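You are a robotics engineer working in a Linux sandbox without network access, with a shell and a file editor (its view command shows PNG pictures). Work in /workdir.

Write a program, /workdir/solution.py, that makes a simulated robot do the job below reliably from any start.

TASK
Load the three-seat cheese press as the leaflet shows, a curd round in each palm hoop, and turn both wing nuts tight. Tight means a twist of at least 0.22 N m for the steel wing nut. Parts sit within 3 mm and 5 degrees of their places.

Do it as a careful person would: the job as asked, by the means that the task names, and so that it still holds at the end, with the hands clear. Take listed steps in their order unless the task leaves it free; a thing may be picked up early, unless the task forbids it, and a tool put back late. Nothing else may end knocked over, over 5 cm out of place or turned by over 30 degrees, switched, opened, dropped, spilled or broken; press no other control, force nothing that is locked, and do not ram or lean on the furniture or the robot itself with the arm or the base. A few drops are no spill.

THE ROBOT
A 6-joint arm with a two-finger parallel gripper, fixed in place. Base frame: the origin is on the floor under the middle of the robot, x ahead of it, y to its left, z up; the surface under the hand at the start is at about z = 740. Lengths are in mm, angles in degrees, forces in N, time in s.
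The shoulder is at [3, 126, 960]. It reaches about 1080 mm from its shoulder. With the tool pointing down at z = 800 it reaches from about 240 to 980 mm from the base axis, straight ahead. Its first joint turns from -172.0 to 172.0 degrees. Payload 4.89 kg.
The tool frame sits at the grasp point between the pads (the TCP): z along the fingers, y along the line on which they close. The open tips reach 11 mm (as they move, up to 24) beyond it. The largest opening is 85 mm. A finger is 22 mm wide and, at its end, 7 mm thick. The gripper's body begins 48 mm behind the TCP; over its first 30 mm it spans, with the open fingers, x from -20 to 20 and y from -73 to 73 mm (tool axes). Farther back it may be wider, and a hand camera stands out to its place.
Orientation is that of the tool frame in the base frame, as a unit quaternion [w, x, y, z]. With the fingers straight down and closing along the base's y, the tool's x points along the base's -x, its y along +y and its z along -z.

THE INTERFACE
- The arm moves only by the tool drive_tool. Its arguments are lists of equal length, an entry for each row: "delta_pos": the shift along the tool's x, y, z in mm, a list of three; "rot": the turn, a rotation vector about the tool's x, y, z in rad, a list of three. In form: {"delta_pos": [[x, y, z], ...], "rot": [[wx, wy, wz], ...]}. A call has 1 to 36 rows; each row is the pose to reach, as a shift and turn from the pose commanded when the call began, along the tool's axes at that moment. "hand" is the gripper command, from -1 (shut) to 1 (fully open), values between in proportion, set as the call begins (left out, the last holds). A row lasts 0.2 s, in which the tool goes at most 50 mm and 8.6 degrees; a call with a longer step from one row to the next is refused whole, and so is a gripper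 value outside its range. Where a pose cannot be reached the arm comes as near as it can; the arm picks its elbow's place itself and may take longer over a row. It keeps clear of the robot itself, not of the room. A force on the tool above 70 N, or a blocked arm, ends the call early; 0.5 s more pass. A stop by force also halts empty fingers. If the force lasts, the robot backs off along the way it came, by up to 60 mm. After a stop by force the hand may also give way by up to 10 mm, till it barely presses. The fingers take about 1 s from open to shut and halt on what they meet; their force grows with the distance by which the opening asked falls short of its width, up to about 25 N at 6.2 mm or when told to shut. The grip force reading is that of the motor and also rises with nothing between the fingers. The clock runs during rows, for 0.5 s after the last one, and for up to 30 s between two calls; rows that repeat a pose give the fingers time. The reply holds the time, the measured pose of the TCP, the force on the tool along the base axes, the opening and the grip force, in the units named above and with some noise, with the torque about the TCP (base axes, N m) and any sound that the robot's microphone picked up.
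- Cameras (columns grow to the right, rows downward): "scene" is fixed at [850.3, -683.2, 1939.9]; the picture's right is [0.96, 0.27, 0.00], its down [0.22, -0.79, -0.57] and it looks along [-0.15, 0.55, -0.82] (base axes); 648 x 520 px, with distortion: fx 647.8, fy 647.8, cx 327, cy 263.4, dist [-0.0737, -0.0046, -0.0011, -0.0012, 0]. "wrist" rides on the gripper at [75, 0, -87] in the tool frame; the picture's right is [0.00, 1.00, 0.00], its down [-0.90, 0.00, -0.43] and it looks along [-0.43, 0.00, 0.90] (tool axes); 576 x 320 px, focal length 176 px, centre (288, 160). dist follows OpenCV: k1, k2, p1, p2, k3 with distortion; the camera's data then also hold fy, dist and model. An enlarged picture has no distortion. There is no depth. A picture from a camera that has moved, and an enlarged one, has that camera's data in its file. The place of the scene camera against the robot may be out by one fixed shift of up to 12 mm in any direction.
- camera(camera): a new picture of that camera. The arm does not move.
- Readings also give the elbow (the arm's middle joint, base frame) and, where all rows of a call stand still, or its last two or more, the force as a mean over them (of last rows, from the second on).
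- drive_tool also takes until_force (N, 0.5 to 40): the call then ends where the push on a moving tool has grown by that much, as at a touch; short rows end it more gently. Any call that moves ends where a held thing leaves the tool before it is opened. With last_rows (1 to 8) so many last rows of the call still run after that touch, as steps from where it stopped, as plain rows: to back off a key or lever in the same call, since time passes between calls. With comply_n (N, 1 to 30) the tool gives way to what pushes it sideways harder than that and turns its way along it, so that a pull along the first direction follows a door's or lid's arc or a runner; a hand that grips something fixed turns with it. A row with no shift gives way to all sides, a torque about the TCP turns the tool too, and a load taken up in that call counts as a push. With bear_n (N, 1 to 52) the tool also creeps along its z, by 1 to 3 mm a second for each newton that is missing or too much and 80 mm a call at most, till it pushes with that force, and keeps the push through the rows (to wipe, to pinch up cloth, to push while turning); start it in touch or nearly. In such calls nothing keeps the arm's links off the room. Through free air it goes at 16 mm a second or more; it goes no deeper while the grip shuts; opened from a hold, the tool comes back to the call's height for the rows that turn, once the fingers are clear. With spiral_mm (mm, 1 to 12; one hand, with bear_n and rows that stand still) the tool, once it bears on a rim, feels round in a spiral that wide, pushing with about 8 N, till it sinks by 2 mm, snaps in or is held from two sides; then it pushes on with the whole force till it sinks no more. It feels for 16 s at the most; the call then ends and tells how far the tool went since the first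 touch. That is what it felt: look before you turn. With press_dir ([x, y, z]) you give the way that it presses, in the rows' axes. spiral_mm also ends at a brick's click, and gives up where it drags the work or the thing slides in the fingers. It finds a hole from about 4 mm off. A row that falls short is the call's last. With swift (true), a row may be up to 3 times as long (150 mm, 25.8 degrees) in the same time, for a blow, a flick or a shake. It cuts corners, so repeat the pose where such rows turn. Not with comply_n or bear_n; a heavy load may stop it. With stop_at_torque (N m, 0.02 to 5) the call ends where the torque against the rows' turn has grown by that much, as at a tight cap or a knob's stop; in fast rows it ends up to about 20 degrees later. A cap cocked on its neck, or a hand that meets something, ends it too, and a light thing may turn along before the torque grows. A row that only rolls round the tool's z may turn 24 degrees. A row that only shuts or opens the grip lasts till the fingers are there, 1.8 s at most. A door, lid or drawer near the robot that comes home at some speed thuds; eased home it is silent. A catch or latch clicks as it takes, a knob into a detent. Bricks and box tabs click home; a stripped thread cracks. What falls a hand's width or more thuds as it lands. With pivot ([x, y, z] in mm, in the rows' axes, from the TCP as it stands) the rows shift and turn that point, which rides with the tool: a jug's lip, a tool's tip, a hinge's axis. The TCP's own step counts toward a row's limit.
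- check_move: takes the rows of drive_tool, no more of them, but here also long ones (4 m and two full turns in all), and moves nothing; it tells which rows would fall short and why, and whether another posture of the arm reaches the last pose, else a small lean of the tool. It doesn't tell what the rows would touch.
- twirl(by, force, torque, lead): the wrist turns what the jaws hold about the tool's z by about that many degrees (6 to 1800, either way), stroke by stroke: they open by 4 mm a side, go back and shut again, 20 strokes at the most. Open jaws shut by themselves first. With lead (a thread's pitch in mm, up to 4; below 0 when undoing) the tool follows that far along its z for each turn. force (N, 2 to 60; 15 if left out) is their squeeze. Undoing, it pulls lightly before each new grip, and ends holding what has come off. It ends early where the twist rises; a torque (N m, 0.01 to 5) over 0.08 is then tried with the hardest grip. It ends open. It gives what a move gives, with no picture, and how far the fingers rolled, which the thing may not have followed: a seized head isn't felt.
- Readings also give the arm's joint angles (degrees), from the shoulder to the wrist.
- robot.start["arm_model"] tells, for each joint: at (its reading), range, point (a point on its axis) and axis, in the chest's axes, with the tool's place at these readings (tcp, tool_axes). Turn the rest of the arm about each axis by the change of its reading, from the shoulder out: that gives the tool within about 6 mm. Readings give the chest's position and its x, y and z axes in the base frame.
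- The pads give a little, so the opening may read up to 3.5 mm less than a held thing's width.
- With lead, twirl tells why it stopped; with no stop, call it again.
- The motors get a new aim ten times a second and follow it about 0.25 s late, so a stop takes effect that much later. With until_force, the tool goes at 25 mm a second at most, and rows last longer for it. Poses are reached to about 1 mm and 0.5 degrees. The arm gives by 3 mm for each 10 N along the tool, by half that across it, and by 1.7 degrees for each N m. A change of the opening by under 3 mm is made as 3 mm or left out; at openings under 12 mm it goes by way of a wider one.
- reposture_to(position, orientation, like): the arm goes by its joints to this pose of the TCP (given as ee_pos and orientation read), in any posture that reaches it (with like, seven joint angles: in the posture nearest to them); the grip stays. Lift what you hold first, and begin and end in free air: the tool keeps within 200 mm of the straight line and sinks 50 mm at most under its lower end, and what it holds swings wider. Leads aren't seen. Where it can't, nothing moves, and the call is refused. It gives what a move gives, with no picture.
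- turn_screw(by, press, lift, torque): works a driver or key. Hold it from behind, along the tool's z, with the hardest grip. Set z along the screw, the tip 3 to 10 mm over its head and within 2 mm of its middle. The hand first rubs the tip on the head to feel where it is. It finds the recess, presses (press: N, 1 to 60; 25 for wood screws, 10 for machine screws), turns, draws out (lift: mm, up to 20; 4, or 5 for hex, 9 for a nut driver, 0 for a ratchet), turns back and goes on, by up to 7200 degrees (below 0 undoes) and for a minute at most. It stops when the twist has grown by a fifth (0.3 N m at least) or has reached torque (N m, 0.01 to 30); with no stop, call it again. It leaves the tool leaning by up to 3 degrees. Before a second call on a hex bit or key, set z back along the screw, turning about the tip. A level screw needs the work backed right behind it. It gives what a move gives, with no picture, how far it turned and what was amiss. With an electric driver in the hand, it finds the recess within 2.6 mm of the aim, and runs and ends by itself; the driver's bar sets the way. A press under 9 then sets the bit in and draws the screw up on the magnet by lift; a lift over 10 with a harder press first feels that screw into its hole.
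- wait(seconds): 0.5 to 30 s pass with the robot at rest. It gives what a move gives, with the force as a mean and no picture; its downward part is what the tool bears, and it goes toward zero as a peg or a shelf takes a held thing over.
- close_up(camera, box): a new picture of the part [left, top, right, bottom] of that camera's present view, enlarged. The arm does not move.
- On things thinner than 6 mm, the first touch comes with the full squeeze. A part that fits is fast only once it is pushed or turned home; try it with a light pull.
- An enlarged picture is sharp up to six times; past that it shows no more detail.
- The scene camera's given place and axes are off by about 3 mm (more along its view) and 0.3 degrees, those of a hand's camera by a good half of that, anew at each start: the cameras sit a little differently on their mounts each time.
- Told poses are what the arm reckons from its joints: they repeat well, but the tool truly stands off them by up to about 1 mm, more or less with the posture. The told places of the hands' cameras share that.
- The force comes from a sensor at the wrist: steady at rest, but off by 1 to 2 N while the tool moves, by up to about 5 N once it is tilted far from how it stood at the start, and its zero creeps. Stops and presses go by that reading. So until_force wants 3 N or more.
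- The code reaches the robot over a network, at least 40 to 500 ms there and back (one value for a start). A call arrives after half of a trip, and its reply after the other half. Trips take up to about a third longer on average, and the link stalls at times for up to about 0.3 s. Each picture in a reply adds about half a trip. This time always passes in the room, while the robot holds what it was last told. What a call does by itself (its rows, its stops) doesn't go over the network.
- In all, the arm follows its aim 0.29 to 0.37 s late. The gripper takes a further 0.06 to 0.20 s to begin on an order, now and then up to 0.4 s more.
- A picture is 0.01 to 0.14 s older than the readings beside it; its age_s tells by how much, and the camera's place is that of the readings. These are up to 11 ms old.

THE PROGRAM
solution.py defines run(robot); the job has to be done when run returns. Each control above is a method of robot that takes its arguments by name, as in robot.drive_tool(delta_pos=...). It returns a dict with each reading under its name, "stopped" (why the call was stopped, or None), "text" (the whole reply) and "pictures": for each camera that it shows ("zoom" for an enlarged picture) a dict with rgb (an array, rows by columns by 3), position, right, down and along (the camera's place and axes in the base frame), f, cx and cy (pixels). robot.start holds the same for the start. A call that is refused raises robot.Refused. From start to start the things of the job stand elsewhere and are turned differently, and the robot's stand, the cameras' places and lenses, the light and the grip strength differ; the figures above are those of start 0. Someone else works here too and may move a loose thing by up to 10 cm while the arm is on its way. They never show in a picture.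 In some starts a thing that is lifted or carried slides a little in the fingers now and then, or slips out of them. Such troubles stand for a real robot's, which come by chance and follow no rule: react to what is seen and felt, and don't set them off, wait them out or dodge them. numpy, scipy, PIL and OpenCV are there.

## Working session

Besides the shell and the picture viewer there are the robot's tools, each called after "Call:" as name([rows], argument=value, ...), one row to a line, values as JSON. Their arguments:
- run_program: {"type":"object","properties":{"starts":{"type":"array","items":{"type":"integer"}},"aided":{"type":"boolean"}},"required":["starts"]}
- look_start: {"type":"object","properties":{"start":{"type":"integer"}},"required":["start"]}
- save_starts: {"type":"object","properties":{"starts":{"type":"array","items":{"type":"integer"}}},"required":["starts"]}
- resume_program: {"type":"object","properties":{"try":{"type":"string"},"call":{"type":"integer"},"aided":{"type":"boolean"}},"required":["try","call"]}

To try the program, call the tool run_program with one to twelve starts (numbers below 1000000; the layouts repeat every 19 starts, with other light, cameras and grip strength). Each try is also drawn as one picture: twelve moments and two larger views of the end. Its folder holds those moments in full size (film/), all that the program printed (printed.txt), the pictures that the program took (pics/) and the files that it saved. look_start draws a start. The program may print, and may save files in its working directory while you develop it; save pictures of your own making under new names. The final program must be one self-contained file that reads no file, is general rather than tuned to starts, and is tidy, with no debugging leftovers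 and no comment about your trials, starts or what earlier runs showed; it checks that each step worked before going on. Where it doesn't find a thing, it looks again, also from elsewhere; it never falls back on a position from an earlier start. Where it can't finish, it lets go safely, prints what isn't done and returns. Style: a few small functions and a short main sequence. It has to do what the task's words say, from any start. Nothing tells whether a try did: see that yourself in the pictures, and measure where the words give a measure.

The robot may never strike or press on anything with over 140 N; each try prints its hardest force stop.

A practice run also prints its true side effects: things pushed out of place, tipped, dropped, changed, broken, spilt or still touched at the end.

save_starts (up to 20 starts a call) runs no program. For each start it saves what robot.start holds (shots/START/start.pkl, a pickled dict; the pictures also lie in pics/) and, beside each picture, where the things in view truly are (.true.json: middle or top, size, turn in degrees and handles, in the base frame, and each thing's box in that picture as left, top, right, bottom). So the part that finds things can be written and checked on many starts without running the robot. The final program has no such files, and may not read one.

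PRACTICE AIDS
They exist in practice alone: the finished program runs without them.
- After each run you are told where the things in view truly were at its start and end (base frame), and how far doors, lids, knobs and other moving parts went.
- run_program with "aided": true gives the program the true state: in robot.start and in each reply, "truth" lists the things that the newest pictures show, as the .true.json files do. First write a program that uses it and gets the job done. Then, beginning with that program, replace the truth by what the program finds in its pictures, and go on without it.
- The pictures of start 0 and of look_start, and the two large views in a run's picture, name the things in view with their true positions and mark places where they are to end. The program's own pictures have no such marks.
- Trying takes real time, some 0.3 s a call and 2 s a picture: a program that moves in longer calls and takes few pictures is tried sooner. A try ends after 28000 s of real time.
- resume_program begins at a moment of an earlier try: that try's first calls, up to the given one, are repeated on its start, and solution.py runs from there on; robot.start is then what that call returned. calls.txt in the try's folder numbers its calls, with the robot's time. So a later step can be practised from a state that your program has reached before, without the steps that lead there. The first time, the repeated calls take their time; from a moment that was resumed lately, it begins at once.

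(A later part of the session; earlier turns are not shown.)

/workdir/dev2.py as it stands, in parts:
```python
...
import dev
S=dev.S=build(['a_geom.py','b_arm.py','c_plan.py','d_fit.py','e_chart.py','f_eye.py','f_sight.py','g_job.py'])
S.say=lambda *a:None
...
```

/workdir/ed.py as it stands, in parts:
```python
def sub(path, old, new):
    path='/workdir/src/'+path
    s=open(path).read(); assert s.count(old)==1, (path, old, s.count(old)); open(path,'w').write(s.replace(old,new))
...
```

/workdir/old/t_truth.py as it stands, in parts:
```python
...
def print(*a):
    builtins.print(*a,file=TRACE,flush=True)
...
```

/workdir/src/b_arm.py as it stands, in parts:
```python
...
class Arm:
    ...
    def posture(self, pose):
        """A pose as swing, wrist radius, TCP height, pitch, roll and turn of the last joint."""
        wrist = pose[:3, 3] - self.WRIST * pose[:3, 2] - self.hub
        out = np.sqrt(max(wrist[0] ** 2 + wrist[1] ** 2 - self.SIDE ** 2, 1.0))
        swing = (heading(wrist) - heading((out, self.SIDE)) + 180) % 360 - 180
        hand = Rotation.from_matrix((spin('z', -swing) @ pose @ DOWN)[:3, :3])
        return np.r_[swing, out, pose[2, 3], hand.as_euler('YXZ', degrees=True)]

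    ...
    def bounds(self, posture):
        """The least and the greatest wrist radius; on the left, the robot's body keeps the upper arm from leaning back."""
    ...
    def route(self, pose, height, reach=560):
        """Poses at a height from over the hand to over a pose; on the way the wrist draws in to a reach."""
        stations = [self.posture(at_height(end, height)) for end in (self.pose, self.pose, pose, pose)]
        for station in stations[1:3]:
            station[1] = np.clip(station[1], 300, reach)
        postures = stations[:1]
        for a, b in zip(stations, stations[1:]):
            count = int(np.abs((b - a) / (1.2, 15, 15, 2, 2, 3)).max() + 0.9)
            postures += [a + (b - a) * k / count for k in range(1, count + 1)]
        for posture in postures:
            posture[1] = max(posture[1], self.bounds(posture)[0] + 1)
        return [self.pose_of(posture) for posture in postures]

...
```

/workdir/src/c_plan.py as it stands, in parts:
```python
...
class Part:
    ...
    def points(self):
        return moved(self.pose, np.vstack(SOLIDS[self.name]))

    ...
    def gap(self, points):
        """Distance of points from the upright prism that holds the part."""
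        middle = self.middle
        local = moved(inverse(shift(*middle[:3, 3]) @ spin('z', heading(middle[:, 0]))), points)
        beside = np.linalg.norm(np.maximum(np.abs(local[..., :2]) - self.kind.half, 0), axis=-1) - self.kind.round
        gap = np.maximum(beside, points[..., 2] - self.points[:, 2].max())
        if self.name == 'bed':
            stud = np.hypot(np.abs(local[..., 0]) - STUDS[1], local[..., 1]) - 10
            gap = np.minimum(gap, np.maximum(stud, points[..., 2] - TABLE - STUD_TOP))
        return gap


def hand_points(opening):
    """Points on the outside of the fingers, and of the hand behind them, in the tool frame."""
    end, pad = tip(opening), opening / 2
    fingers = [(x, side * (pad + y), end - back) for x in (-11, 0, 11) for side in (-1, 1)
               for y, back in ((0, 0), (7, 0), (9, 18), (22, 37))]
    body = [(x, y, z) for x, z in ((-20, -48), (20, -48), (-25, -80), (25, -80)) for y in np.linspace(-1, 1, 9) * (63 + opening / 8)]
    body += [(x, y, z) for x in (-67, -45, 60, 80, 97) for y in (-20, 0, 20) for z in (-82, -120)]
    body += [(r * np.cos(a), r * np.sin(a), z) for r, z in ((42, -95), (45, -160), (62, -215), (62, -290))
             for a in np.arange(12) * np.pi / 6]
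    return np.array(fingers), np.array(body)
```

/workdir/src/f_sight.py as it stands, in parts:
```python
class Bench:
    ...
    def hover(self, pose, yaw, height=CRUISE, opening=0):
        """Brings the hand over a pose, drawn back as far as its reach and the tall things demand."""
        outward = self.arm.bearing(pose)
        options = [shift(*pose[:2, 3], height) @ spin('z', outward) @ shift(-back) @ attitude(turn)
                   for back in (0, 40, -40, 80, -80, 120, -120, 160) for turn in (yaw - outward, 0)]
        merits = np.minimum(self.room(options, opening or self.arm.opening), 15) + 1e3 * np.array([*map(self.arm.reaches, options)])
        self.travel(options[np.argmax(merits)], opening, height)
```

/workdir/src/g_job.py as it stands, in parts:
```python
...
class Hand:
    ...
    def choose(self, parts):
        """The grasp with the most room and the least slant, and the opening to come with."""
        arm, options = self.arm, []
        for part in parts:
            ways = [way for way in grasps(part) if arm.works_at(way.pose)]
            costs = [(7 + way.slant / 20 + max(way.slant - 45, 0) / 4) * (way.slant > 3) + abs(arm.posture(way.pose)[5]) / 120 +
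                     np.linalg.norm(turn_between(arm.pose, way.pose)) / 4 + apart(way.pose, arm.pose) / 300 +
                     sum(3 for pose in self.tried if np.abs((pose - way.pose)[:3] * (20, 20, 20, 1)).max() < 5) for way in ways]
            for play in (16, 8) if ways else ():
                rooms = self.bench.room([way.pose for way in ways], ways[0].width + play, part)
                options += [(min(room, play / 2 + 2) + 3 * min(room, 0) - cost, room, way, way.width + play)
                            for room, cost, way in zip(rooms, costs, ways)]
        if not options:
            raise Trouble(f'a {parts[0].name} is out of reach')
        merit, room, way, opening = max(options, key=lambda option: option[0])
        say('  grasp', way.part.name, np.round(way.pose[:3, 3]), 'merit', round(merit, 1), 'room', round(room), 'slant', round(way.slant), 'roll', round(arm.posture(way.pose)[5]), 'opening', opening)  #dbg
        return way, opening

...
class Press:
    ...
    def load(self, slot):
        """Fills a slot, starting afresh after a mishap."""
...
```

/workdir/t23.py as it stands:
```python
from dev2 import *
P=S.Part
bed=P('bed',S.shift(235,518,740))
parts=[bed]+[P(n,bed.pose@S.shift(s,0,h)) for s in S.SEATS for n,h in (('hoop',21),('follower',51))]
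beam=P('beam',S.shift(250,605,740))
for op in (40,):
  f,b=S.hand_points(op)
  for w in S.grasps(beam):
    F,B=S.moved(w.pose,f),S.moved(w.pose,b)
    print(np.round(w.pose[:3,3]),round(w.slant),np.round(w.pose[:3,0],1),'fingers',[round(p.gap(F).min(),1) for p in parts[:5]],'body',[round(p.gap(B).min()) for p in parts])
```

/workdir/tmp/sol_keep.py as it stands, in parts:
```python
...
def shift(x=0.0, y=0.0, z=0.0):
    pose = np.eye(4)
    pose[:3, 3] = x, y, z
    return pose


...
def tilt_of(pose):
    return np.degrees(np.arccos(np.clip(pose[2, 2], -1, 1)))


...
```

```bash
cd /workdir; ls runs/031_start27/pics | tail -8; python - <<'EOF'
import json,glob
f=sorted(glob.glob('shots/8/pics/*scene*.true.json'))[0]
d=json.load(open(f))
for t in (d if isinstance(d,list) else d.get('things',d)):
    print(t)
EOF
```

```text
301_scene.json
301_scene.png
302_zoom.json
302_zoom.png
303_wrist.json
303_wrist.png
{'name': 'three-seat press bed', 'centre': [235.0, 518.0, 805.0], 'size': [304.0, 110.0, 130.0], 'yaw': 0.0, 'tilt': 0, 'foot_top_z': [740.0, 869.0], 'box': [283, 200, 362, 323]}
{'name': 'plaited palm hoop', 'centre': [556.0, 459.0, 762.0], 'size': [59.0, 59.0, 44.0], 'yaw': 5.0, 'tilt': 0, 'foot_top_z': [740.0, 784.0], 'box': [364, 189, 387, 214]}
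{'name': 'fresh curd round', 'centre': [20.0, 572.0, 755.0], 'size': [50.0, 50.0, 30.0], 'yaw': 79.0, 'tilt': 0, 'foot_top_z': [740.0, 770.0], 'box': [262, 318, 287, 343]}
{'name': 'beech follower', 'centre': [539.0, 581.0, 758.0], 'size': [51.0, 51.0, 36.0], 'yaw': -93.0, 'tilt': 0, 'foot_top_z': [740.0, 776.0], 'box': [320, 192, 339, 211]}
{'name': 'plaited palm hoop', 'centre': [333.0, 681.0, 762.0], 'size': [59.0, 59.0, 44.0], 'yaw': -96.0, 'tilt': 0, 'foot_top_z': [740.0, 784.0], 'box': [260, 222, 284, 250]}
{'name': 'fresh curd round', 'centre': [12.0, 267.0, 755.0], 'size': [50.0, 50.0, 30.0], 'yaw': 66.0, 'tilt': 0, 'foot_top_z': [740.0, 770.0], 'box': [408, 346, 434, 373]}
{'name': 'beech follower', 'centre': [768.0, 600.0, 758.0], 'size': [51.0, 51.0, 36.0], 'yaw': -99.0, 'tilt': 0, 'foot_top_z': [740.0, 776.0], 'box': [334, 153, 350, 170]}
{'name': 'plaited palm hoop', 'centre': [663.0, 617.0, 762.0], 'size': [59.0, 59.0, 44.0], 'yaw': 82.0, 'tilt': 0, 'foot_top_z': [740.0, 784.0], 'box': [318, 164, 339, 187]}
{'name': 'fresh curd round', 'centre': [46.0, 788.0, 755.0], 'size': [50.0, 50.0, 30.0], 'yaw': -17.0, 'tilt': 0, 'foot_top_z': [740.0, 770.0], 'box': [172, 293, 197, 317]}
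{'name': 'beech follower', 'centre': [738.0, 493.0, 758.0], 'size': [51.0, 51.0, 36.0], 'yaw': -19.0, 'tilt': 0, 'foot_top_z': [740.0, 776.0], 'box': [366, 162, 383, 178]}
{'name': 'dark press beam', 'centre': [250.0, 605.0, 750.0], 'size': [300.0, 32.0, 20.0], 'yaw': 0.0, 'tilt': 0, 'foot_top_z': [740.0, 760.0], 'box': [265, 225, 314, 309]}
{'name': 'brass collar', 'centre': [98.0, 324.0, 746.0], 'size': [26.0, 26.0, 12.0], 'yaw': 127.0, 'tilt': 0, 'foot_top_z': [740.0, 752.0], 'box': [392, 322, 404, 334]}
{'name': 'brass collar', 'centre': [344.0, 414.0, 746.0], 'size': [26.0, 26.0, 12.0], 'yaw': -33.0, 'tilt': 0, 'foot_top_z': [740.0, 752.0], 'box': [371, 249, 382, 259]}
{'name': 'steel wing nut', 'centre': [-212.0, 363.0, 747.0], 'size': [46.0, 20.0, 25.0], 'yaw': 173.0, 'tilt': 103, 'foot_top_z': [735.0, 760.0], 'box': [338, 433, 357, 454]}
{'name': 'steel wing nut', 'centre': [12.0, 391.0, 747.0], 'size': [46.0, 20.0, 25.0], 'yaw': -175.0, 'tilt': 103, 'foot_top_z': [735.0, 760.0], 'box': [352, 343, 366, 359]}
```

View /workdir/runs/031_start27/pics/302_zoom.png

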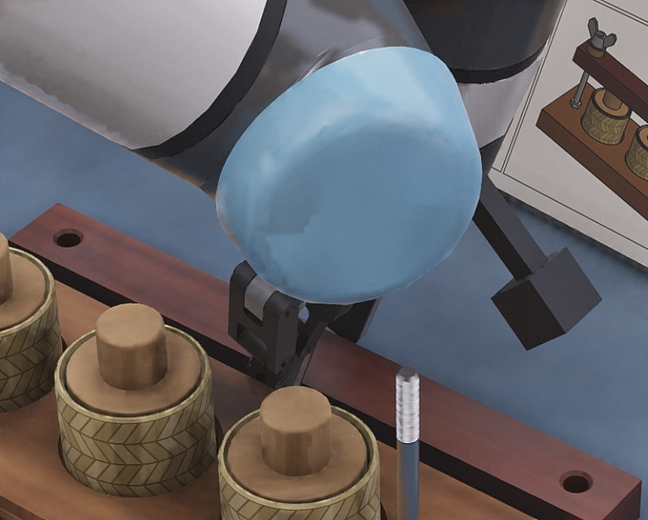

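View /workdir/runs/031_start27/pics/303_wrist.png

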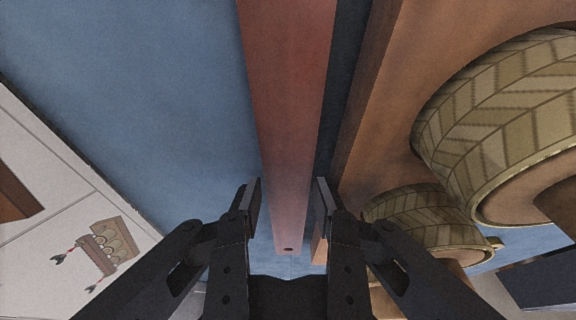

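```bash
cd /workdir && cat ed.py && python - <<'EOF'
from ed import *
sub('b_arm.py',"""        for posture in postures:
            posture[1] = max(posture[1], self.bounds(posture)[0] + 1)
""","""        for posture in postures:
            posture[1] = np.clip(posture[1], *np.add(self.bounds(posture), (1, -1)))
""")
sub('f_sight.py',"for back in (0, 40, -40, 80, -80, 120, -120, 160) for","for back in (0, 40, -40, 80, -80, 120, -120, 160, 200, 240) for")
sub('c_plan.py',"((0, 0), (7, 0), (9, 18), (22, 37))","((0, 0), (7, 0), (12, 11), (12, 22), (22, 37))")
sub('c_plan.py',"""        if self.name == 'bed':
            stud""","""        if self.name == 'follower' and tilt_of(self.pose) < 5:
            gap = np.maximum(gap, np.minimum(beside + 13, points[..., 2] - self.pose[2, 3] - 14))
        if self.name == 'bed':
            stud""")
sub('c_plan.py','''"""Distance of points from the upright prism that holds the part."""''','''"""Distance of points from the upright prism that holds the part, allowing for a follower's knob and the bed's studs."""''')
sub('g_job.py',"""            for play in (16, 8) if ways else ():
                rooms = self.bench.room([way.pose for way in ways], ways[0].width + play, part)
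                options += [(min(room, play / 2 + 2) + 3 * min(room, 0) - cost, room, way, way.width + play)
                            for room, cost, way in zip(rooms, costs, ways)]
""","""            for play, aside, enough in ((16, 0, 10), (8, 0, 6), (8, 2, 2), (8, -2, 2)) if ways else ():
                poses = [way.pose @ shift(y=aside) for way in ways]
                rooms = self.bench.room(poses, ways[0].width + play, part)
                options += [(min(room, enough) + 3 * min(room, 0) - cost, room, way._replace(pose=pose), way.width + play)
                            for room, cost, way, pose in zip(rooms, costs, ways, poses)]
""")
EOF
python build.py && python t23.py | head -3 | cut -c1-200; cat dev2.py
```

```text
def sub(path, old, new):
    path='/workdir/src/'+path
    s=open(path).read(); assert s.count(old)==1, (path, old, s.count(old)); open(path,'w').write(s.replace(old,new))
def between(path, a, b, new):
    path='/workdir/src/'+path
    s=open(path).read(); i=s.index(a); j=s.index(b,i) if b else len(s); open(path,'w').write(s[:i]+new+s[j:])
1407 lines
[250. 605. 768.] 0 [-1.  0. -0.] fingers [np.float64(0.0), np.float64(65.8), np.float64(69.8), np.float64(15.7), np.float64(19.7)] body [48, 43, 45, 11, 7, 19, 23]
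[248. 605. 768.] 10 [-1.   0.  -0.2] fingers [np.float64(0.0), np.float64(62.3), np.float64(66.3), np.float64(15.5), np.float64(19.5)] body [44, 38, 38, 7, 7, 29, 33]
[252. 605. 768.] 10 [-1.   0.   0.2] fingers [np.float64(0.0), np.float64(69.6), np.float64(73.6), np.float64(16.3), np.float64(20.3)] body [44, 55, 56, 14, 7, 10, 14]
from dev import *
import dev
S=dev.S=build(['a_geom.py','b_arm.py','c_plan.py','d_fit.py','e_chart.py','f_eye.py','f_sight.py','g_job.py'])
S.say=lambda *a:None
def ready2(r):
    L=load(r); ey=eye(); ey.error=L[-1]['error']; ey.ground=None; ey.arm.hub=np.array([60,0,960.]); ey.table=L[-1]['table']
    n=[i for i,e in enumerate(L) if e['tag']=='calib'][0]
    chart=S.Chart([view(e,ey) for e in L[:n]])
    return L,ey,chart
```

Call:
run_program(starts=[22,27,46,28,29,30,31,32,33,34,35,36], aided=true)

```text
start 22: the program ran to its end; ended at 1075 s after 456 calls; force stops 0; side effects: none; picture: runs/032_start22/film.png
truly, at the start (base frame, mm): three-seat press bed middle [597.0, 182.0, 805.0], turned -45.0 degrees; plaited palm hoop middle [511.0, 47.0, 762.0], turned -97.0 degrees; fresh curd round middle [481.0, 422.0, 755.0], turned 82.0 degrees; beech follower middle [844.0, 54.0, 758.0], turned -160.0 degrees; plaited palm hoop middle [925.0, -6.0, 762.0], turned 131.0 degrees; fresh curd round middle [359.0, 234.0, 755.0], turned -174.0 degrees; beech follower middle [806.0, -123.0, 758.0], turned 30.0 degrees; plaited palm hoop middle [1013.0, -111.0, 762.0], turned 149.0 degrees; fresh curd round middle [391.0, 333.0, 765.0], turned 165.0 degrees; beech follower middle [618.0, -23.0, 758.0], turned -161.0 degrees; dark press beam middle [697.0, 242.0, 750.0], turned -41.0 degrees; brass collar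 middle [404.0, 185.0, 746.0], turned 49.0 degrees; brass collar middle [748.0, 280.0, 746.0], turned 153.0 degrees; steel wing nut middle [400.0, 511.0, 747.0], turned 102.0 degrees; steel wing nut middle [211.0, 367.0, 747.0], turned 3.0 degrees; white draining board middle [394.0, 368.0, 745.0], turned -43.0 degrees
truly, at the end (base frame, mm): three-seat press bed middle [596.0, 184.0, 805.0], turned -45.0 degrees; plaited palm hoop middle [652.0, 128.0, 783.0], turned -127.0 degrees; beech follower middle [596.0, 183.0, 809.0], turned 170.0 degrees; plaited palm hoop middle [596.0, 184.0, 783.0], turned 103.0 degrees; beech follower middle [539.0, 240.0, 809.0], turned 16.0 degrees; plaited palm hoop middle [539.0, 241.0, 783.0], turned 133.0 degrees; beech follower middle [653.0, 128.0, 809.0], turned 165.0 degrees; dark press beam middle [596.0, 184.0, 837.0], turned -45.0 degrees; brass collar middle [688.0, 92.0, 853.0], turned 93.0 degrees; steel wing nut middle [688.0, 92.0, 872.0], turned 142.0 degrees; steel wing nut middle [503.0, 275.0, 871.0], turned 14.0 degrees; press leaflet middle [907.0, 330.0, 873.0], turned -40.0 degrees
Trying again: a part has slipped
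The press is loaded and both nuts are tight.

start 27: the program ran to its end; ended at 1067 s after 447 calls; force stops 0; side effects: none; picture: runs/032_start27/film.png
truly, at the start (base frame, mm): three-seat press bed middle [235.0, 517.0, 805.0], turned 0.0 degrees; plaited palm hoop middle [556.0, 458.0, 762.0], turned 5.0 degrees; fresh curd round middle [20.0, 572.0, 755.0], turned 79.0 degrees; beech follower middle [540.0, 581.0, 758.0], turned -93.0 degrees; plaited palm hoop middle [333.0, 681.0, 762.0], turned -96.0 degrees; fresh curd round middle [12.0, 267.0, 755.0], turned 66.0 degrees; beech follower middle [768.0, 600.0, 758.0], turned -99.0 degrees; plaited palm hoop middle [663.0, 616.0, 762.0], turned 82.0 degrees; fresh curd round middle [46.0, 788.0, 755.0], turned -17.0 degrees; beech follower middle [739.0, 493.0, 758.0], turned -19.0 degrees; dark press beam middle [250.0, 605.0, 750.0], turned 0.0 degrees; brass collar middle [98.0, 324.0, 746.0], turned 127.0 degrees; brass collar middle [344.0, 414.0, 746.0], turned -33.0 degrees; steel wing nut middle [-212.0, 364.0, 747.0], turned 173.0 degrees; steel wing nut middle [12.0, 391.0, 747.0], turned -175.0 degrees; white draining board middle [-50.0, 485.0, 745.0], turned 0.0 degrees
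truly, at the end (base frame, mm): three-seat press bed middle [235.0, 518.0, 805.0], turned -1.0 degrees; plaited palm hoop middle [234.0, 518.0, 783.0], turned -29.0 degrees; beech follower middle [156.0, 519.0, 809.0], turned -124.0 degrees; plaited palm hoop middle [155.0, 520.0, 783.0], turned -157.0 degrees; beech follower middle [314.0, 517.0, 809.0], turned -130.0 degrees; plaited palm hoop middle [315.0, 517.0, 783.0], turned 52.0 degrees; beech follower middle [235.0, 518.0, 809.0], turned -50.0 degrees; dark press beam middle [235.0, 519.0, 837.0], turned -1.0 degrees; brass collar middle [366.0, 516.0, 853.0], turned 67.0 degrees; brass collar middle [105.0, 520.0, 853.0], turned -65.0 degrees; steel wing nut middle [365.0, 516.0, 871.0], turned -97.0 degrees; steel wing nut middle [105.0, 520.0, 871.0], turned -32.0 degrees; press leaflet middle [313.0, 846.0, 873.0], turned -6.0 degrees
The press is loaded and both nuts are tight.

start 46: the program ran to its end; ended at 1106 s after 464 calls; force stops 0; side effects: none; picture: runs/032_start46/film.png
truly, at the start (base frame, mm): three-seat press bed middle [235.0, 517.0, 805.0], turned 0.0 degrees; plaited palm hoop middle [556.0, 458.0, 762.0], turned 5.0 degrees; fresh curd round middle [20.0, 572.0, 755.0], turned 79.0 degrees; beech follower middle [540.0, 581.0, 758.0], turned -93.0 degrees; plaited palm hoop middle [333.0, 681.0, 762.0], turned -96.0 degrees; fresh curd round middle [12.0, 267.0, 755.0], turned 66.0 degrees; beech follower middle [768.0, 600.0, 758.0], turned -99.0 degrees; plaited palm hoop middle [663.0, 616.0, 762.0], turned 82.0 degrees; fresh curd round middle [46.0, 788.0, 755.0], turned -17.0 degrees; beech follower middle [739.0, 493.0, 758.0], turned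 -19.0 degrees; dark press beam middle [250.0, 605.0, 750.0], turned 0.0 degrees; brass collar middle [98.0, 324.0, 746.0], turned 127.0 degrees; brass collar middle [344.0, 414.0, 746.0], turned -33.0 degrees; steel wing nut middle [-212.0, 364.0, 747.0], turned 173.0 degrees; steel wing nut middle [12.0, 391.0, 747.0], turned -175.0 degrees; white draining board middle [-50.0, 485.0, 745.0], turned 0.0 degrees
truly, at the end (base frame, mm): three-seat press bed middle [235.0, 518.0, 805.0], turned 0.0 degrees; plaited palm hoop middle [235.0, 519.0, 783.0], turned -27.0 degrees; beech follower middle [156.0, 520.0, 809.0], turned -124.0 degrees; plaited palm hoop middle [156.0, 519.0, 783.0], turned -155.0 degrees; beech follower middle [316.0, 518.0, 809.0], turned -130.0 degrees; plaited palm hoop middle [315.0, 518.0, 783.0], turned 52.0 degrees; beech follower middle [235.0, 519.0, 809.0], turned -49.0 degrees; dark press beam middle [236.0, 519.0, 837.0], turned 0.0 degrees; brass collar middle [366.0, 517.0, 853.0], turned 58.0 degrees; brass collar middle [106.0, 520.0, 853.0], turned -64.0 degrees; steel wing nut middle [365.0, 517.0, 871.0], turned -77.0 degrees; steel wing nut middle [105.0, 519.0, 871.0], turned -17.0 degrees; press leaflet middle [313.0, 846.0, 873.0], turned -6.0 degrees
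Trying again: the fingers missed a collar
The press is loaded and both nuts are tight.

start 28: the program ran to its end; ended at 1126 s after 496 calls; force stops 0; side effects: none; picture: runs/032_start28/film.png
truly, at the start (base frame, mm): three-seat press bed middle [629.0, 30.0, 805.0], turned 37.0 degrees; plaited palm hoop middle [520.0, 147.0, 762.0], turned -114.0 degrees; fresh curd round middle [433.0, 365.0, 762.0], turned -89.0 degrees; beech follower middle [888.0, 91.0, 758.0], turned 169.0 degrees; plaited palm hoop middle [1034.0, 25.0, 762.0], turned 157.0 degrees; fresh curd round middle [417.0, 195.0, 755.0], turned 96.0 degrees; beech follower middle [1040.0, -110.0, 758.0], turned 26.0 degrees; plaited palm hoop middle [790.0, -209.0, 762.0], turned -26.0 degrees; fresh curd round middle [439.0, 480.0, 755.0], turned -44.0 degrees; beech follower middle [816.0, 32.0, 758.0], turned -57.0 degrees; dark press beam middle [761.0, 293.0, 750.0], turned -37.0 degrees; brass collar middle [666.0, 564.0, 746.0], turned -41.0 degrees; brass collar middle [275.0, 342.0, 746.0], turned -116.0 degrees; steel wing nut middle [594.0, 493.0, 747.0], turned 69.0 degrees; steel wing nut middle [374.0, 265.0, 747.0], turned 156.0 degrees
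truly, at the end (base frame, mm): three-seat press bed middle [629.0, 29.0, 805.0], turned 37.0 degrees; plaited palm hoop middle [566.0, -19.0, 783.0], turned -77.0 degrees; beech follower middle [630.0, 29.0, 809.0], turned -154.0 degrees; plaited palm hoop middle [694.0, 78.0, 783.0], turned -150.0 degrees; beech follower middle [694.0, 77.0, 809.0], turned 64.0 degrees; plaited palm hoop middle [629.0, 29.0, 783.0], turned 21.0 degrees; beech follower middle [566.0, -20.0, 809.0], turned -4.0 degrees; dark press beam middle [629.0, 29.0, 837.0], turned 37.0 degrees; brass collar middle [732.0, 107.0, 853.0], turned -34.0 degrees; brass collar middle [525.0, -49.0, 853.0], turned -125.0 degrees; steel wing nut middle [733.0, 108.0, 871.0], turned 179.0 degrees; steel wing nut middle [526.0, -50.0, 871.0], turned -70.0 degrees; white draining board middle [541.0, 316.0, 745.0], turned -31.0 degrees; press leaflet middle [922.0, 436.0, 873.0], turned -58.0 degrees
The press is loaded and both nuts are tight.

start 29: the program ran to its end; ended at 953 s after 439 calls; force stops 0; side effects: none; picture: runs/032_start29/film.png
truly, at the start (base frame, mm): three-seat press bed middle [456.0, 153.0, 805.0], turned -130.0 degrees; plaited palm hoop middle [957.0, 122.0, 762.0], turned -115.0 degrees; fresh curd round middle [259.0, 282.0, 755.0], turned 78.0 degrees; beech follower middle [687.0, -69.0, 758.0], turned -76.0 degrees; plaited palm hoop middle [859.0, -220.0, 762.0], turned -28.0 degrees; fresh curd round middle [401.0, 284.0, 762.0], turned -67.0 degrees; beech follower middle [615.0, 56.0, 758.0], turned -118.0 degrees; plaited palm hoop middle [1016.0, 4.0, 762.0], turned -67.0 degrees; fresh curd round middle [227.0, 458.0,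 755.0], turned 136.0 degrees; beech follower middle [882.0, -69.0, 758.0], turned 129.0 degrees; dark press beam middle [730.0, 174.0, 750.0], turned -50.0 degrees; brass collar middle [702.0, 296.0, 746.0], turned -62.0 degrees; brass collar middle [526.0, 381.0, 746.0], turned 11.0 degrees; steel wing nut middle [428.0, 533.0, 747.0], turned 21.0 degrees; steel wing nut middle [486.0, 433.0, 747.0], turned 125.0 degrees
truly, at the end (base frame, mm): three-seat press bed middle [455.0, 154.0, 805.0], turned -130.0 degrees; plaited palm hoop middle [455.0, 154.0, 783.0], turned -64.0 degrees; beech follower middle [455.0, 154.0, 809.0], turned -11.0 degrees; plaited palm hoop middle [403.0, 92.0, 783.0], turned 37.0 degrees; beech follower middle [404.0, 92.0, 809.0], turned -68.0 degrees; plaited palm hoop middle [505.0, 215.0, 783.0], turned -16.0 degrees; beech follower middle [506.0, 216.0, 809.0], turned -167.0 degrees; dark press beam middle [455.0, 155.0, 837.0], turned -130.0 degrees; brass collar middle [539.0, 254.0, 853.0], turned -27.0 degrees; brass collar middle [372.0, 54.0, 853.0], turned 30.0 degrees; steel wing nut middle [371.0, 54.0, 871.0], turned 175.0 degrees; steel wing nut middle [538.0, 254.0, 871.0], turned 144.0 degrees; white draining board middle [378.0, 378.0, 745.0], turned -45.0 degrees
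The press is loaded and both nuts are tight.

start 30: the program ran to its end; ended at 1110 s after 449 calls; force stops 0; side effects: none; picture: runs/032_start30/film.png
truly, at the start (base frame, mm): three-seat press bed middle [574.0, 90.0, 805.0], turned -179.0 degrees; plaited palm hoop middle [902.0, 94.0, 762.0], turned 21.0 degrees; fresh curd round middle [590.0, 509.0, 755.0], turned 84.0 degrees; beech follower middle [991.0, 212.0, 758.0], turned -103.0 degrees; plaited palm hoop middle [845.0, -169.0, 762.0], turned -23.0 degrees; fresh curd round middle [320.0, 624.0, 755.0], turned 145.0 degrees; beech follower middle [781.0, -44.0, 758.0], turned -101.0 degrees; plaited palm hoop middle [1059.0, 92.0, 762.0], turned 83.0 degrees; fresh curd round middle [370.0, 198.0, 755.0], turned 154.0 degrees; beech follower middle [912.0, -86.0, 758.0], turned 126.0 degrees; dark press beam middle [732.0, 250.0, 750.0], turned -47.0 degrees; brass collar middle [329.0, 376.0, 746.0], turned 160.0 degrees; brass collar middle [486.0, 557.0, 746.0], turned -67.0 degrees; steel wing nut middle [438.0, 596.0, 747.0], turned 88.0 degrees; steel wing nut middle [253.0, 451.0, 747.0], turned -15.0 degrees; white draining board middle [414.0, 414.0, 745.0], turned -45.0 degrees
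truly, at the end (base frame, mm): three-seat press bed middle [573.0, 91.0, 805.0], turned -179.0 degrees; plaited palm hoop middle [494.0, 89.0, 783.0], turned 23.0 degrees; beech follower middle [655.0, 94.0, 809.0], turned -86.0 degrees; plaited palm hoop middle [573.0, 92.0, 783.0], turned -5.0 degrees; beech follower middle [493.0, 89.0, 809.0], turned -85.0 degrees; plaited palm hoop middle [654.0, 93.0, 783.0], turned 83.0 degrees; beech follower middle [574.0, 91.0, 809.0], turned 143.0 degrees; dark press beam middle [574.0, 91.0, 837.0], turned 1.0 degrees; brass collar middle [444.0, 88.0, 853.0], turned 132.0 degrees; brass collar middle [704.0, 94.0, 853.0], turned -111.0 degrees; steel wing nut middle [703.0, 94.0, 871.0], turned 100.0 degrees; steel wing nut middle [443.0, 88.0, 871.0], turned 172.0 degrees; white draining board middle [414.0, 414.0, 745.0], turned -45.0 degrees
The press is loaded and both nuts are tight.

start 31: the program ran to its end; ended at 1171 s after 473 calls; force stops 0; side effects: none; picture: runs/032_start31/film.png
truly, at the start (base frame, mm): three-seat press bed middle [493.0, 169.0, 805.0], turned 134.0 degrees; plaited palm hoop middle [681.0, 182.0, 762.0], turned -49.0 degrees; fresh curd round middle [228.0, 557.0, 755.0], turned 12.0 degrees; beech follower middle [699.0, -217.0, 758.0], turned -91.0 degrees; plaited palm hoop middle [923.0, -160.0, 762.0], turned 128.0 degrees; fresh curd round middle [376.0, 581.0, 755.0], turned 109.0 degrees; beech follower middle [837.0, 172.0, 758.0], turned 8.0 degrees; plaited palm hoop middle [947.0, -13.0, 762.0], turned 127.0 degrees; fresh curd round middle [216.0, 269.0, 755.0], turned 36.0 degrees; beech follower middle [710.0, 56.0, 758.0], turned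 -60.0 degrees; dark press beam middle [552.0, 440.0, 750.0], turned -47.0 degrees; brass collar middle [669.0, 282.0, 746.0], turned 111.0 degrees; brass collar middle [507.0, 386.0, 746.0], turned -53.0 degrees; steel wing nut middle [592.0, 252.0, 747.0], turned -161.0 degrees; steel wing nut middle [411.0, 480.0, 747.0], turned 151.0 degrees; white draining board middle [343.0, 414.0, 745.0], turned -45.0 degrees
truly, at the end (base frame, mm): three-seat press bed middle [491.0, 171.0, 805.0], turned 134.0 degrees; plaited palm hoop middle [547.0, 113.0, 783.0], turned -113.0 degrees; beech follower middle [437.0, 229.0, 809.0], turned -108.0 degrees; plaited palm hoop middle [492.0, 172.0, 783.0], turned 114.0 degrees; beech follower middle [492.0, 172.0, 809.0], turned -38.0 degrees; plaited palm hoop middle [436.0, 229.0, 783.0], turned 86.0 degrees; beech follower middle [547.0, 114.0, 809.0], turned -92.0 degrees; dark press beam middle [492.0, 172.0, 837.0], turned -46.0 degrees; brass collar middle [581.0, 78.0, 852.0], turned 50.0 degrees; steel wing nut middle [581.0, 77.0, 871.0], turned 140.0 degrees
The press is loaded and both nuts are tight.

start 32: the program ran to its end; ended at 1017 s after 460 calls; force stops 0; side effects: none; picture: runs/032_start32/film.png
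truly, at the start (base frame, mm): three-seat press bed middle [414.0, -222.0, 805.0], turned 2.0 degrees; plaited palm hoop middle [542.0, -460.0, 762.0], turned -16.0 degrees; fresh curd round middle [389.0, 72.0, 755.0], turned -178.0 degrees; beech follower middle [434.0, -642.0, 758.0], turned 157.0 degrees; plaited palm hoop middle [412.0, -399.0, 762.0], turned -54.0 degrees; fresh curd round middle [670.0, -48.0, 755.0], turned 73.0 degrees; beech follower middle [636.0, -585.0, 758.0], turned -7.0 degrees; plaited palm hoop middle [676.0, -321.0, 762.0], turned -179.0 degrees; fresh curd round middle [559.0, 61.0, 765.0], turned 2.0 degrees; beech follower middle [696.0, -498.0, 758.0], turned 146.0 degrees; dark press beam middle [602.0, -170.0, 750.0], turned -89.0 degrees; brass collar middle [712.0, 123.0, 746.0], turned -96.0 degrees; brass collar middle [547.0, -101.0, 746.0], turned 90.0 degrees; steel wing nut middle [666.0, 258.0, 747.0], turned 17.0 degrees; steel wing nut middle [610.0, 184.0, 747.0], turned 13.0 degrees
truly, at the end (base frame, mm): three-seat press bed middle [414.0, -222.0, 805.0], turned 1.0 degrees; plaited palm hoop middle [415.0, -223.0, 783.0], turned 29.0 degrees; beech follower middle [414.0, -223.0, 809.0], turned -141.0 degrees; plaited palm hoop middle [334.0, -224.0, 783.0], turned 22.0 degrees; beech follower middle [494.0, -220.0, 809.0], turned 64.0 degrees; plaited palm hoop middle [494.0, -220.0, 783.0], turned -149.0 degrees; beech follower middle [333.0, -225.0, 809.0], turned -167.0 degrees; dark press beam middle [413.0, -222.0, 837.0], turned -178.0 degrees; brass collar middle [543.0, -219.0, 853.0], turned -95.0 degrees; brass collar middle [284.0, -227.0, 852.0], turned 118.0 degrees; steel wing nut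 middle [284.0, -226.0, 871.0], turned -76.0 degrees; steel wing nut middle [544.0, -219.0, 872.0], turned -67.0 degrees; press leaflet middle [850.0, -174.0, 873.0], turned -81.0 degrees; white draining board middle [522.0, 55.0, 745.0], turned -91.0 degrees
Trying again: a part has slipped
Trying again: a part has slipped
The press is loaded and both nuts are tight.

start 33: the program ran to its end; ended at 1215 s after 522 calls; force stops 0; side effects: none; picture: runs/032_start33/film.png
truly, at the start (base frame, mm): three-seat press bed middle [647.0, 148.0, 805.0], turned -45.0 degrees; plaited palm hoop middle [480.0, 84.0, 762.0], turned -120.0 degrees; fresh curd round middle [639.0, 478.0, 755.0], turned 113.0 degrees; beech follower middle [550.0, 9.0, 758.0], turned 0.0 degrees; plaited palm hoop middle [972.0, 63.0, 762.0], turned 112.0 degrees; fresh curd round middle [405.0, 556.0, 755.0], turned 124.0 degrees; beech follower middle [799.0, -172.0, 758.0], turned 15.0 degrees; plaited palm hoop middle [1020.0, -110.0, 762.0], turned 50.0 degrees; fresh curd round middle [304.0, 465.0, 755.0], turned 57.0 degrees; beech follower middle [612.0, -93.0, 758.0], turned -146.0 degrees; dark press beam middle [726.0, 209.0, 750.0], turned -49.0 degrees; brass collar middle [593.0, 411.0, 746.0], turned -160.0 degrees; brass collar middle [519.0, 477.0, 746.0], turned -125.0 degrees; steel wing nut middle [690.0, 365.0, 747.0], turned -52.0 degrees; steel wing nut middle [389.0, 253.0, 747.0], turned 174.0 degrees
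truly, at the end (base frame, mm): three-seat press bed middle [648.0, 151.0, 805.0], turned -44.0 degrees; plaited palm hoop middle [707.0, 96.0, 783.0], turned -166.0 degrees; beech follower middle [706.0, 96.0, 809.0], turned -29.0 degrees; plaited palm hoop middle [589.0, 205.0, 783.0], turned 109.0 degrees; fresh curd round middle [590.0, 206.0, 776.0], turned 38.0 degrees; beech follower middle [589.0, 205.0, 809.0], turned 1.0 degrees; plaited palm hoop middle [648.0, 150.0, 783.0], turned 9.0 degrees; beech follower middle [647.0, 150.0, 809.0], turned -160.0 degrees; dark press beam middle [647.0, 150.0, 837.0], turned -43.0 degrees; brass collar middle [743.0, 61.0, 852.0], turned 142.0 degrees; brass collar middle [554.0, 239.0, 853.0], turned 163.0 degrees; steel wing nut middle [742.0, 61.0, 871.0], turned 135.0 degrees; steel wing nut middle [554.0, 240.0, 871.0], turned 106.0 degrees; white draining board middle [414.0, 343.0, 745.0], turned -45.0 degrees; press leaflet middle [904.0, 354.0, 873.0], turned -47.0 degrees
Trying again: a part has slipped
Trying again: a part has slipped
Trying again: a part has slipped
Trying again: a part has slipped
The press is loaded and both nuts are tight.

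start 34: the program ran to its end; ended at 1237 s after 467 calls; force stops 0; side effects: none; picture: runs/032_start34/film.png
truly, at the start (base frame, mm): three-seat press bed middle [558.0, 299.0, 805.0], turned -44.0 degrees; plaited palm hoop middle [701.0, -89.0, 762.0], turned 124.0 degrees; fresh curd round middle [355.0, 432.0, 765.0], turned 65.0 degrees; beech follower middle [773.0, 179.0, 758.0], turned -128.0 degrees; plaited palm hoop middle [567.0, 112.0, 762.0], turned 81.0 degrees; fresh curd round middle [348.0, 721.0, 755.0], turned -170.0 degrees; beech follower middle [827.0, 120.0, 758.0], turned -58.0 degrees; plaited palm hoop middle [631.0, 20.0, 762.0], turned 42.0 degrees; fresh curd round middle [431.0, 213.0, 755.0], turned 26.0 degrees; beech follower middle [965.0, 260.0, 758.0], turned 138.0 degrees; dark press beam middle [628.0, 363.0, 750.0], turned -46.0 degrees; brass collar middle [469.0, 646.0, 746.0], turned -15.0 degrees; brass collar middle [615.0, 480.0, 746.0], turned 18.0 degrees; steel wing nut middle [523.0, 527.0, 747.0], turned 69.0 degrees; steel wing nut middle [378.0, 278.0, 747.0], turned 65.0 degrees
truly, at the end (base frame, mm): three-seat press bed middle [560.0, 300.0, 805.0], turned -45.0 degrees; plaited palm hoop middle [503.0, 358.0, 783.0], turned 109.0 degrees; beech follower middle [618.0, 244.0, 809.0], turned -173.0 degrees; plaited palm hoop middle [617.0, 244.0, 783.0], turned 35.0 degrees; beech follower middle [561.0, 299.0, 809.0], turned -102.0 degrees; plaited palm hoop middle [561.0, 300.0, 783.0], turned 15.0 degrees; beech follower middle [503.0, 358.0, 809.0], turned 107.0 degrees; dark press beam middle [561.0, 300.0, 837.0], turned -45.0 degrees; brass collar middle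 [469.0, 393.0, 853.0], turned -107.0 degrees; brass collar middle [652.0, 208.0, 853.0], turned -58.0 degrees; steel wing nut middle [468.0, 392.0, 871.0], turned 128.0 degrees; steel wing nut middle [652.0, 208.0, 871.0], turned 98.0 degrees; press leaflet middle [817.0, 515.0, 873.0], turned -37.0 degrees
The press is loaded and both nuts are tight.

start 35: the program ran to its end; ended at 1118 s after 530 calls; force stops 0; side effects: none; picture: runs/032_start35/film.png
truly, at the start (base frame, mm): three-seat press bed middle [368.0, -383.0, 805.0], turned 0.0 degrees; plaited palm hoop middle [499.0, -211.0, 762.0], turned 177.0 degrees; fresh curd round middle [363.0, -214.0, 755.0], turned 166.0 degrees; beech follower middle [554.0, -509.0, 758.0], turned 152.0 degrees; plaited palm hoop middle [443.0, -581.0, 762.0], turned -158.0 degrees; fresh curd round middle [594.0, 95.0, 755.0], turned -38.0 degrees; beech follower middle [418.0, -724.0, 758.0], turned 158.0 degrees; plaited palm hoop middle [571.0, -775.0, 762.0], turned -120.0 degrees; fresh curd round middle [656.0, -84.0, 755.0], turned 149.0 degrees; beech follower middle [695.0, -707.0, 758.0], turned -110.0 degrees; dark press beam middle [605.0, -300.0, 750.0], turned -90.0 degrees; brass collar middle [726.0, -36.0, 746.0], turned 119.0 degrees; brass collar middle [469.0, 153.0, 746.0], turned -175.0 degrees; steel wing nut middle [663.0, -199.0, 747.0], turned -122.0 degrees; steel wing nut middle [291.0, -37.0, 747.0], turned -146.0 degrees
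truly, at the end (base frame, mm): three-seat press bed middle [366.0, -380.0, 805.0], turned 0.0 degrees; plaited palm hoop middle [286.0, -379.0, 783.0], turned -138.0 degrees; beech follower middle [286.0, -379.0, 809.0], turned -149.0 degrees; plaited palm hoop middle [367.0, -380.0, 783.0], turned -98.0 degrees; beech follower middle [367.0, -380.0, 809.0], turned -127.0 degrees; plaited palm hoop middle [446.0, -380.0, 783.0], turned -61.0 degrees; beech follower middle [446.0, -380.0, 809.0], turned -51.0 degrees; dark press beam middle [366.0, -379.0, 837.0], turned 0.0 degrees; brass collar middle [236.0, -378.0, 853.0], turned 133.0 degrees; brass collar middle [497.0, -380.0, 853.0], turned -174.0 degrees; steel wing nut middle [236.0, -379.0, 871.0], turned -132.0 degrees; steel wing nut middle [496.0, -380.0, 871.0], turned -122.0 degrees; press leaflet middle [867.0, -298.0, 873.0], turned -80.0 degrees; white draining board middle [485.0, 0.0, 745.0], turned -90.0 degrees
Trying again: the fingers missed a curd
The press is loaded and both nuts are tight.

start 36: the program ran to its end; ended at 1046 s after 452 calls; force stops 0; side effects: none; picture: runs/032_start36/film.png
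truly, at the start (base frame, mm): three-seat press bed middle [503.0, -201.0, 805.0], turned -96.0 degrees; plaited palm hoop middle [539.0, -413.0, 762.0], turned -97.0 degrees; fresh curd round middle [387.0, 128.0, 755.0], turned 97.0 degrees; beech follower middle [307.0, -341.0, 758.0], turned 59.0 degrees; plaited palm hoop middle [655.0, -537.0, 762.0], turned -93.0 degrees; fresh curd round middle [603.0, 0.0, 755.0], turned 91.0 degrees; beech follower middle [256.0, -468.0, 758.0], turned 167.0 degrees; plaited palm hoop middle [447.0, -549.0, 762.0], turned -29.0 degrees; fresh curd round middle [437.0, 291.0, 755.0], turned -136.0 degrees; beech follower middle [349.0, -195.0, 758.0], turned 17.0 degrees; dark press beam middle [653.0, -239.0, 750.0], turned 100.0 degrees; brass collar middle [603.0, 73.0, 746.0], turned 2.0 degrees; brass collar middle [618.0, 130.0, 746.0], turned 135.0 degrees; steel wing nut middle [694.0, 45.0, 747.0], turned -98.0 degrees; steel wing nut middle [653.0, 226.0, 747.0], turned -39.0 degrees
truly, at the end (base frame, mm): three-seat press bed middle [505.0, -201.0, 805.0], turned -95.0 degrees; plaited palm hoop middle [498.0, -281.0, 783.0], turned -162.0 degrees; beech follower middle [505.0, -201.0, 809.0], turned 38.0 degrees; plaited palm hoop middle [512.0, -122.0, 783.0], turned -129.0 degrees; beech follower middle [513.0, -122.0, 809.0], turned 162.0 degrees; plaited palm hoop middle [505.0, -202.0, 783.0], turned -49.0 degrees; beech follower middle [498.0, -281.0, 809.0], turned -17.0 degrees; dark press beam middle [505.0, -202.0, 837.0], turned 85.0 degrees; brass collar middle [493.0, -331.0, 853.0], turned -78.0 degrees; steel wing nut middle [493.0, -330.0, 871.0], turned 105.0 degrees; press leaflet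 middle [858.0, -274.0, 873.0], turned -81.0 degrees
Trying again: a part has slipped
Trying again: the fingers missed a collar
The press is loaded and both nuts are tight.
```

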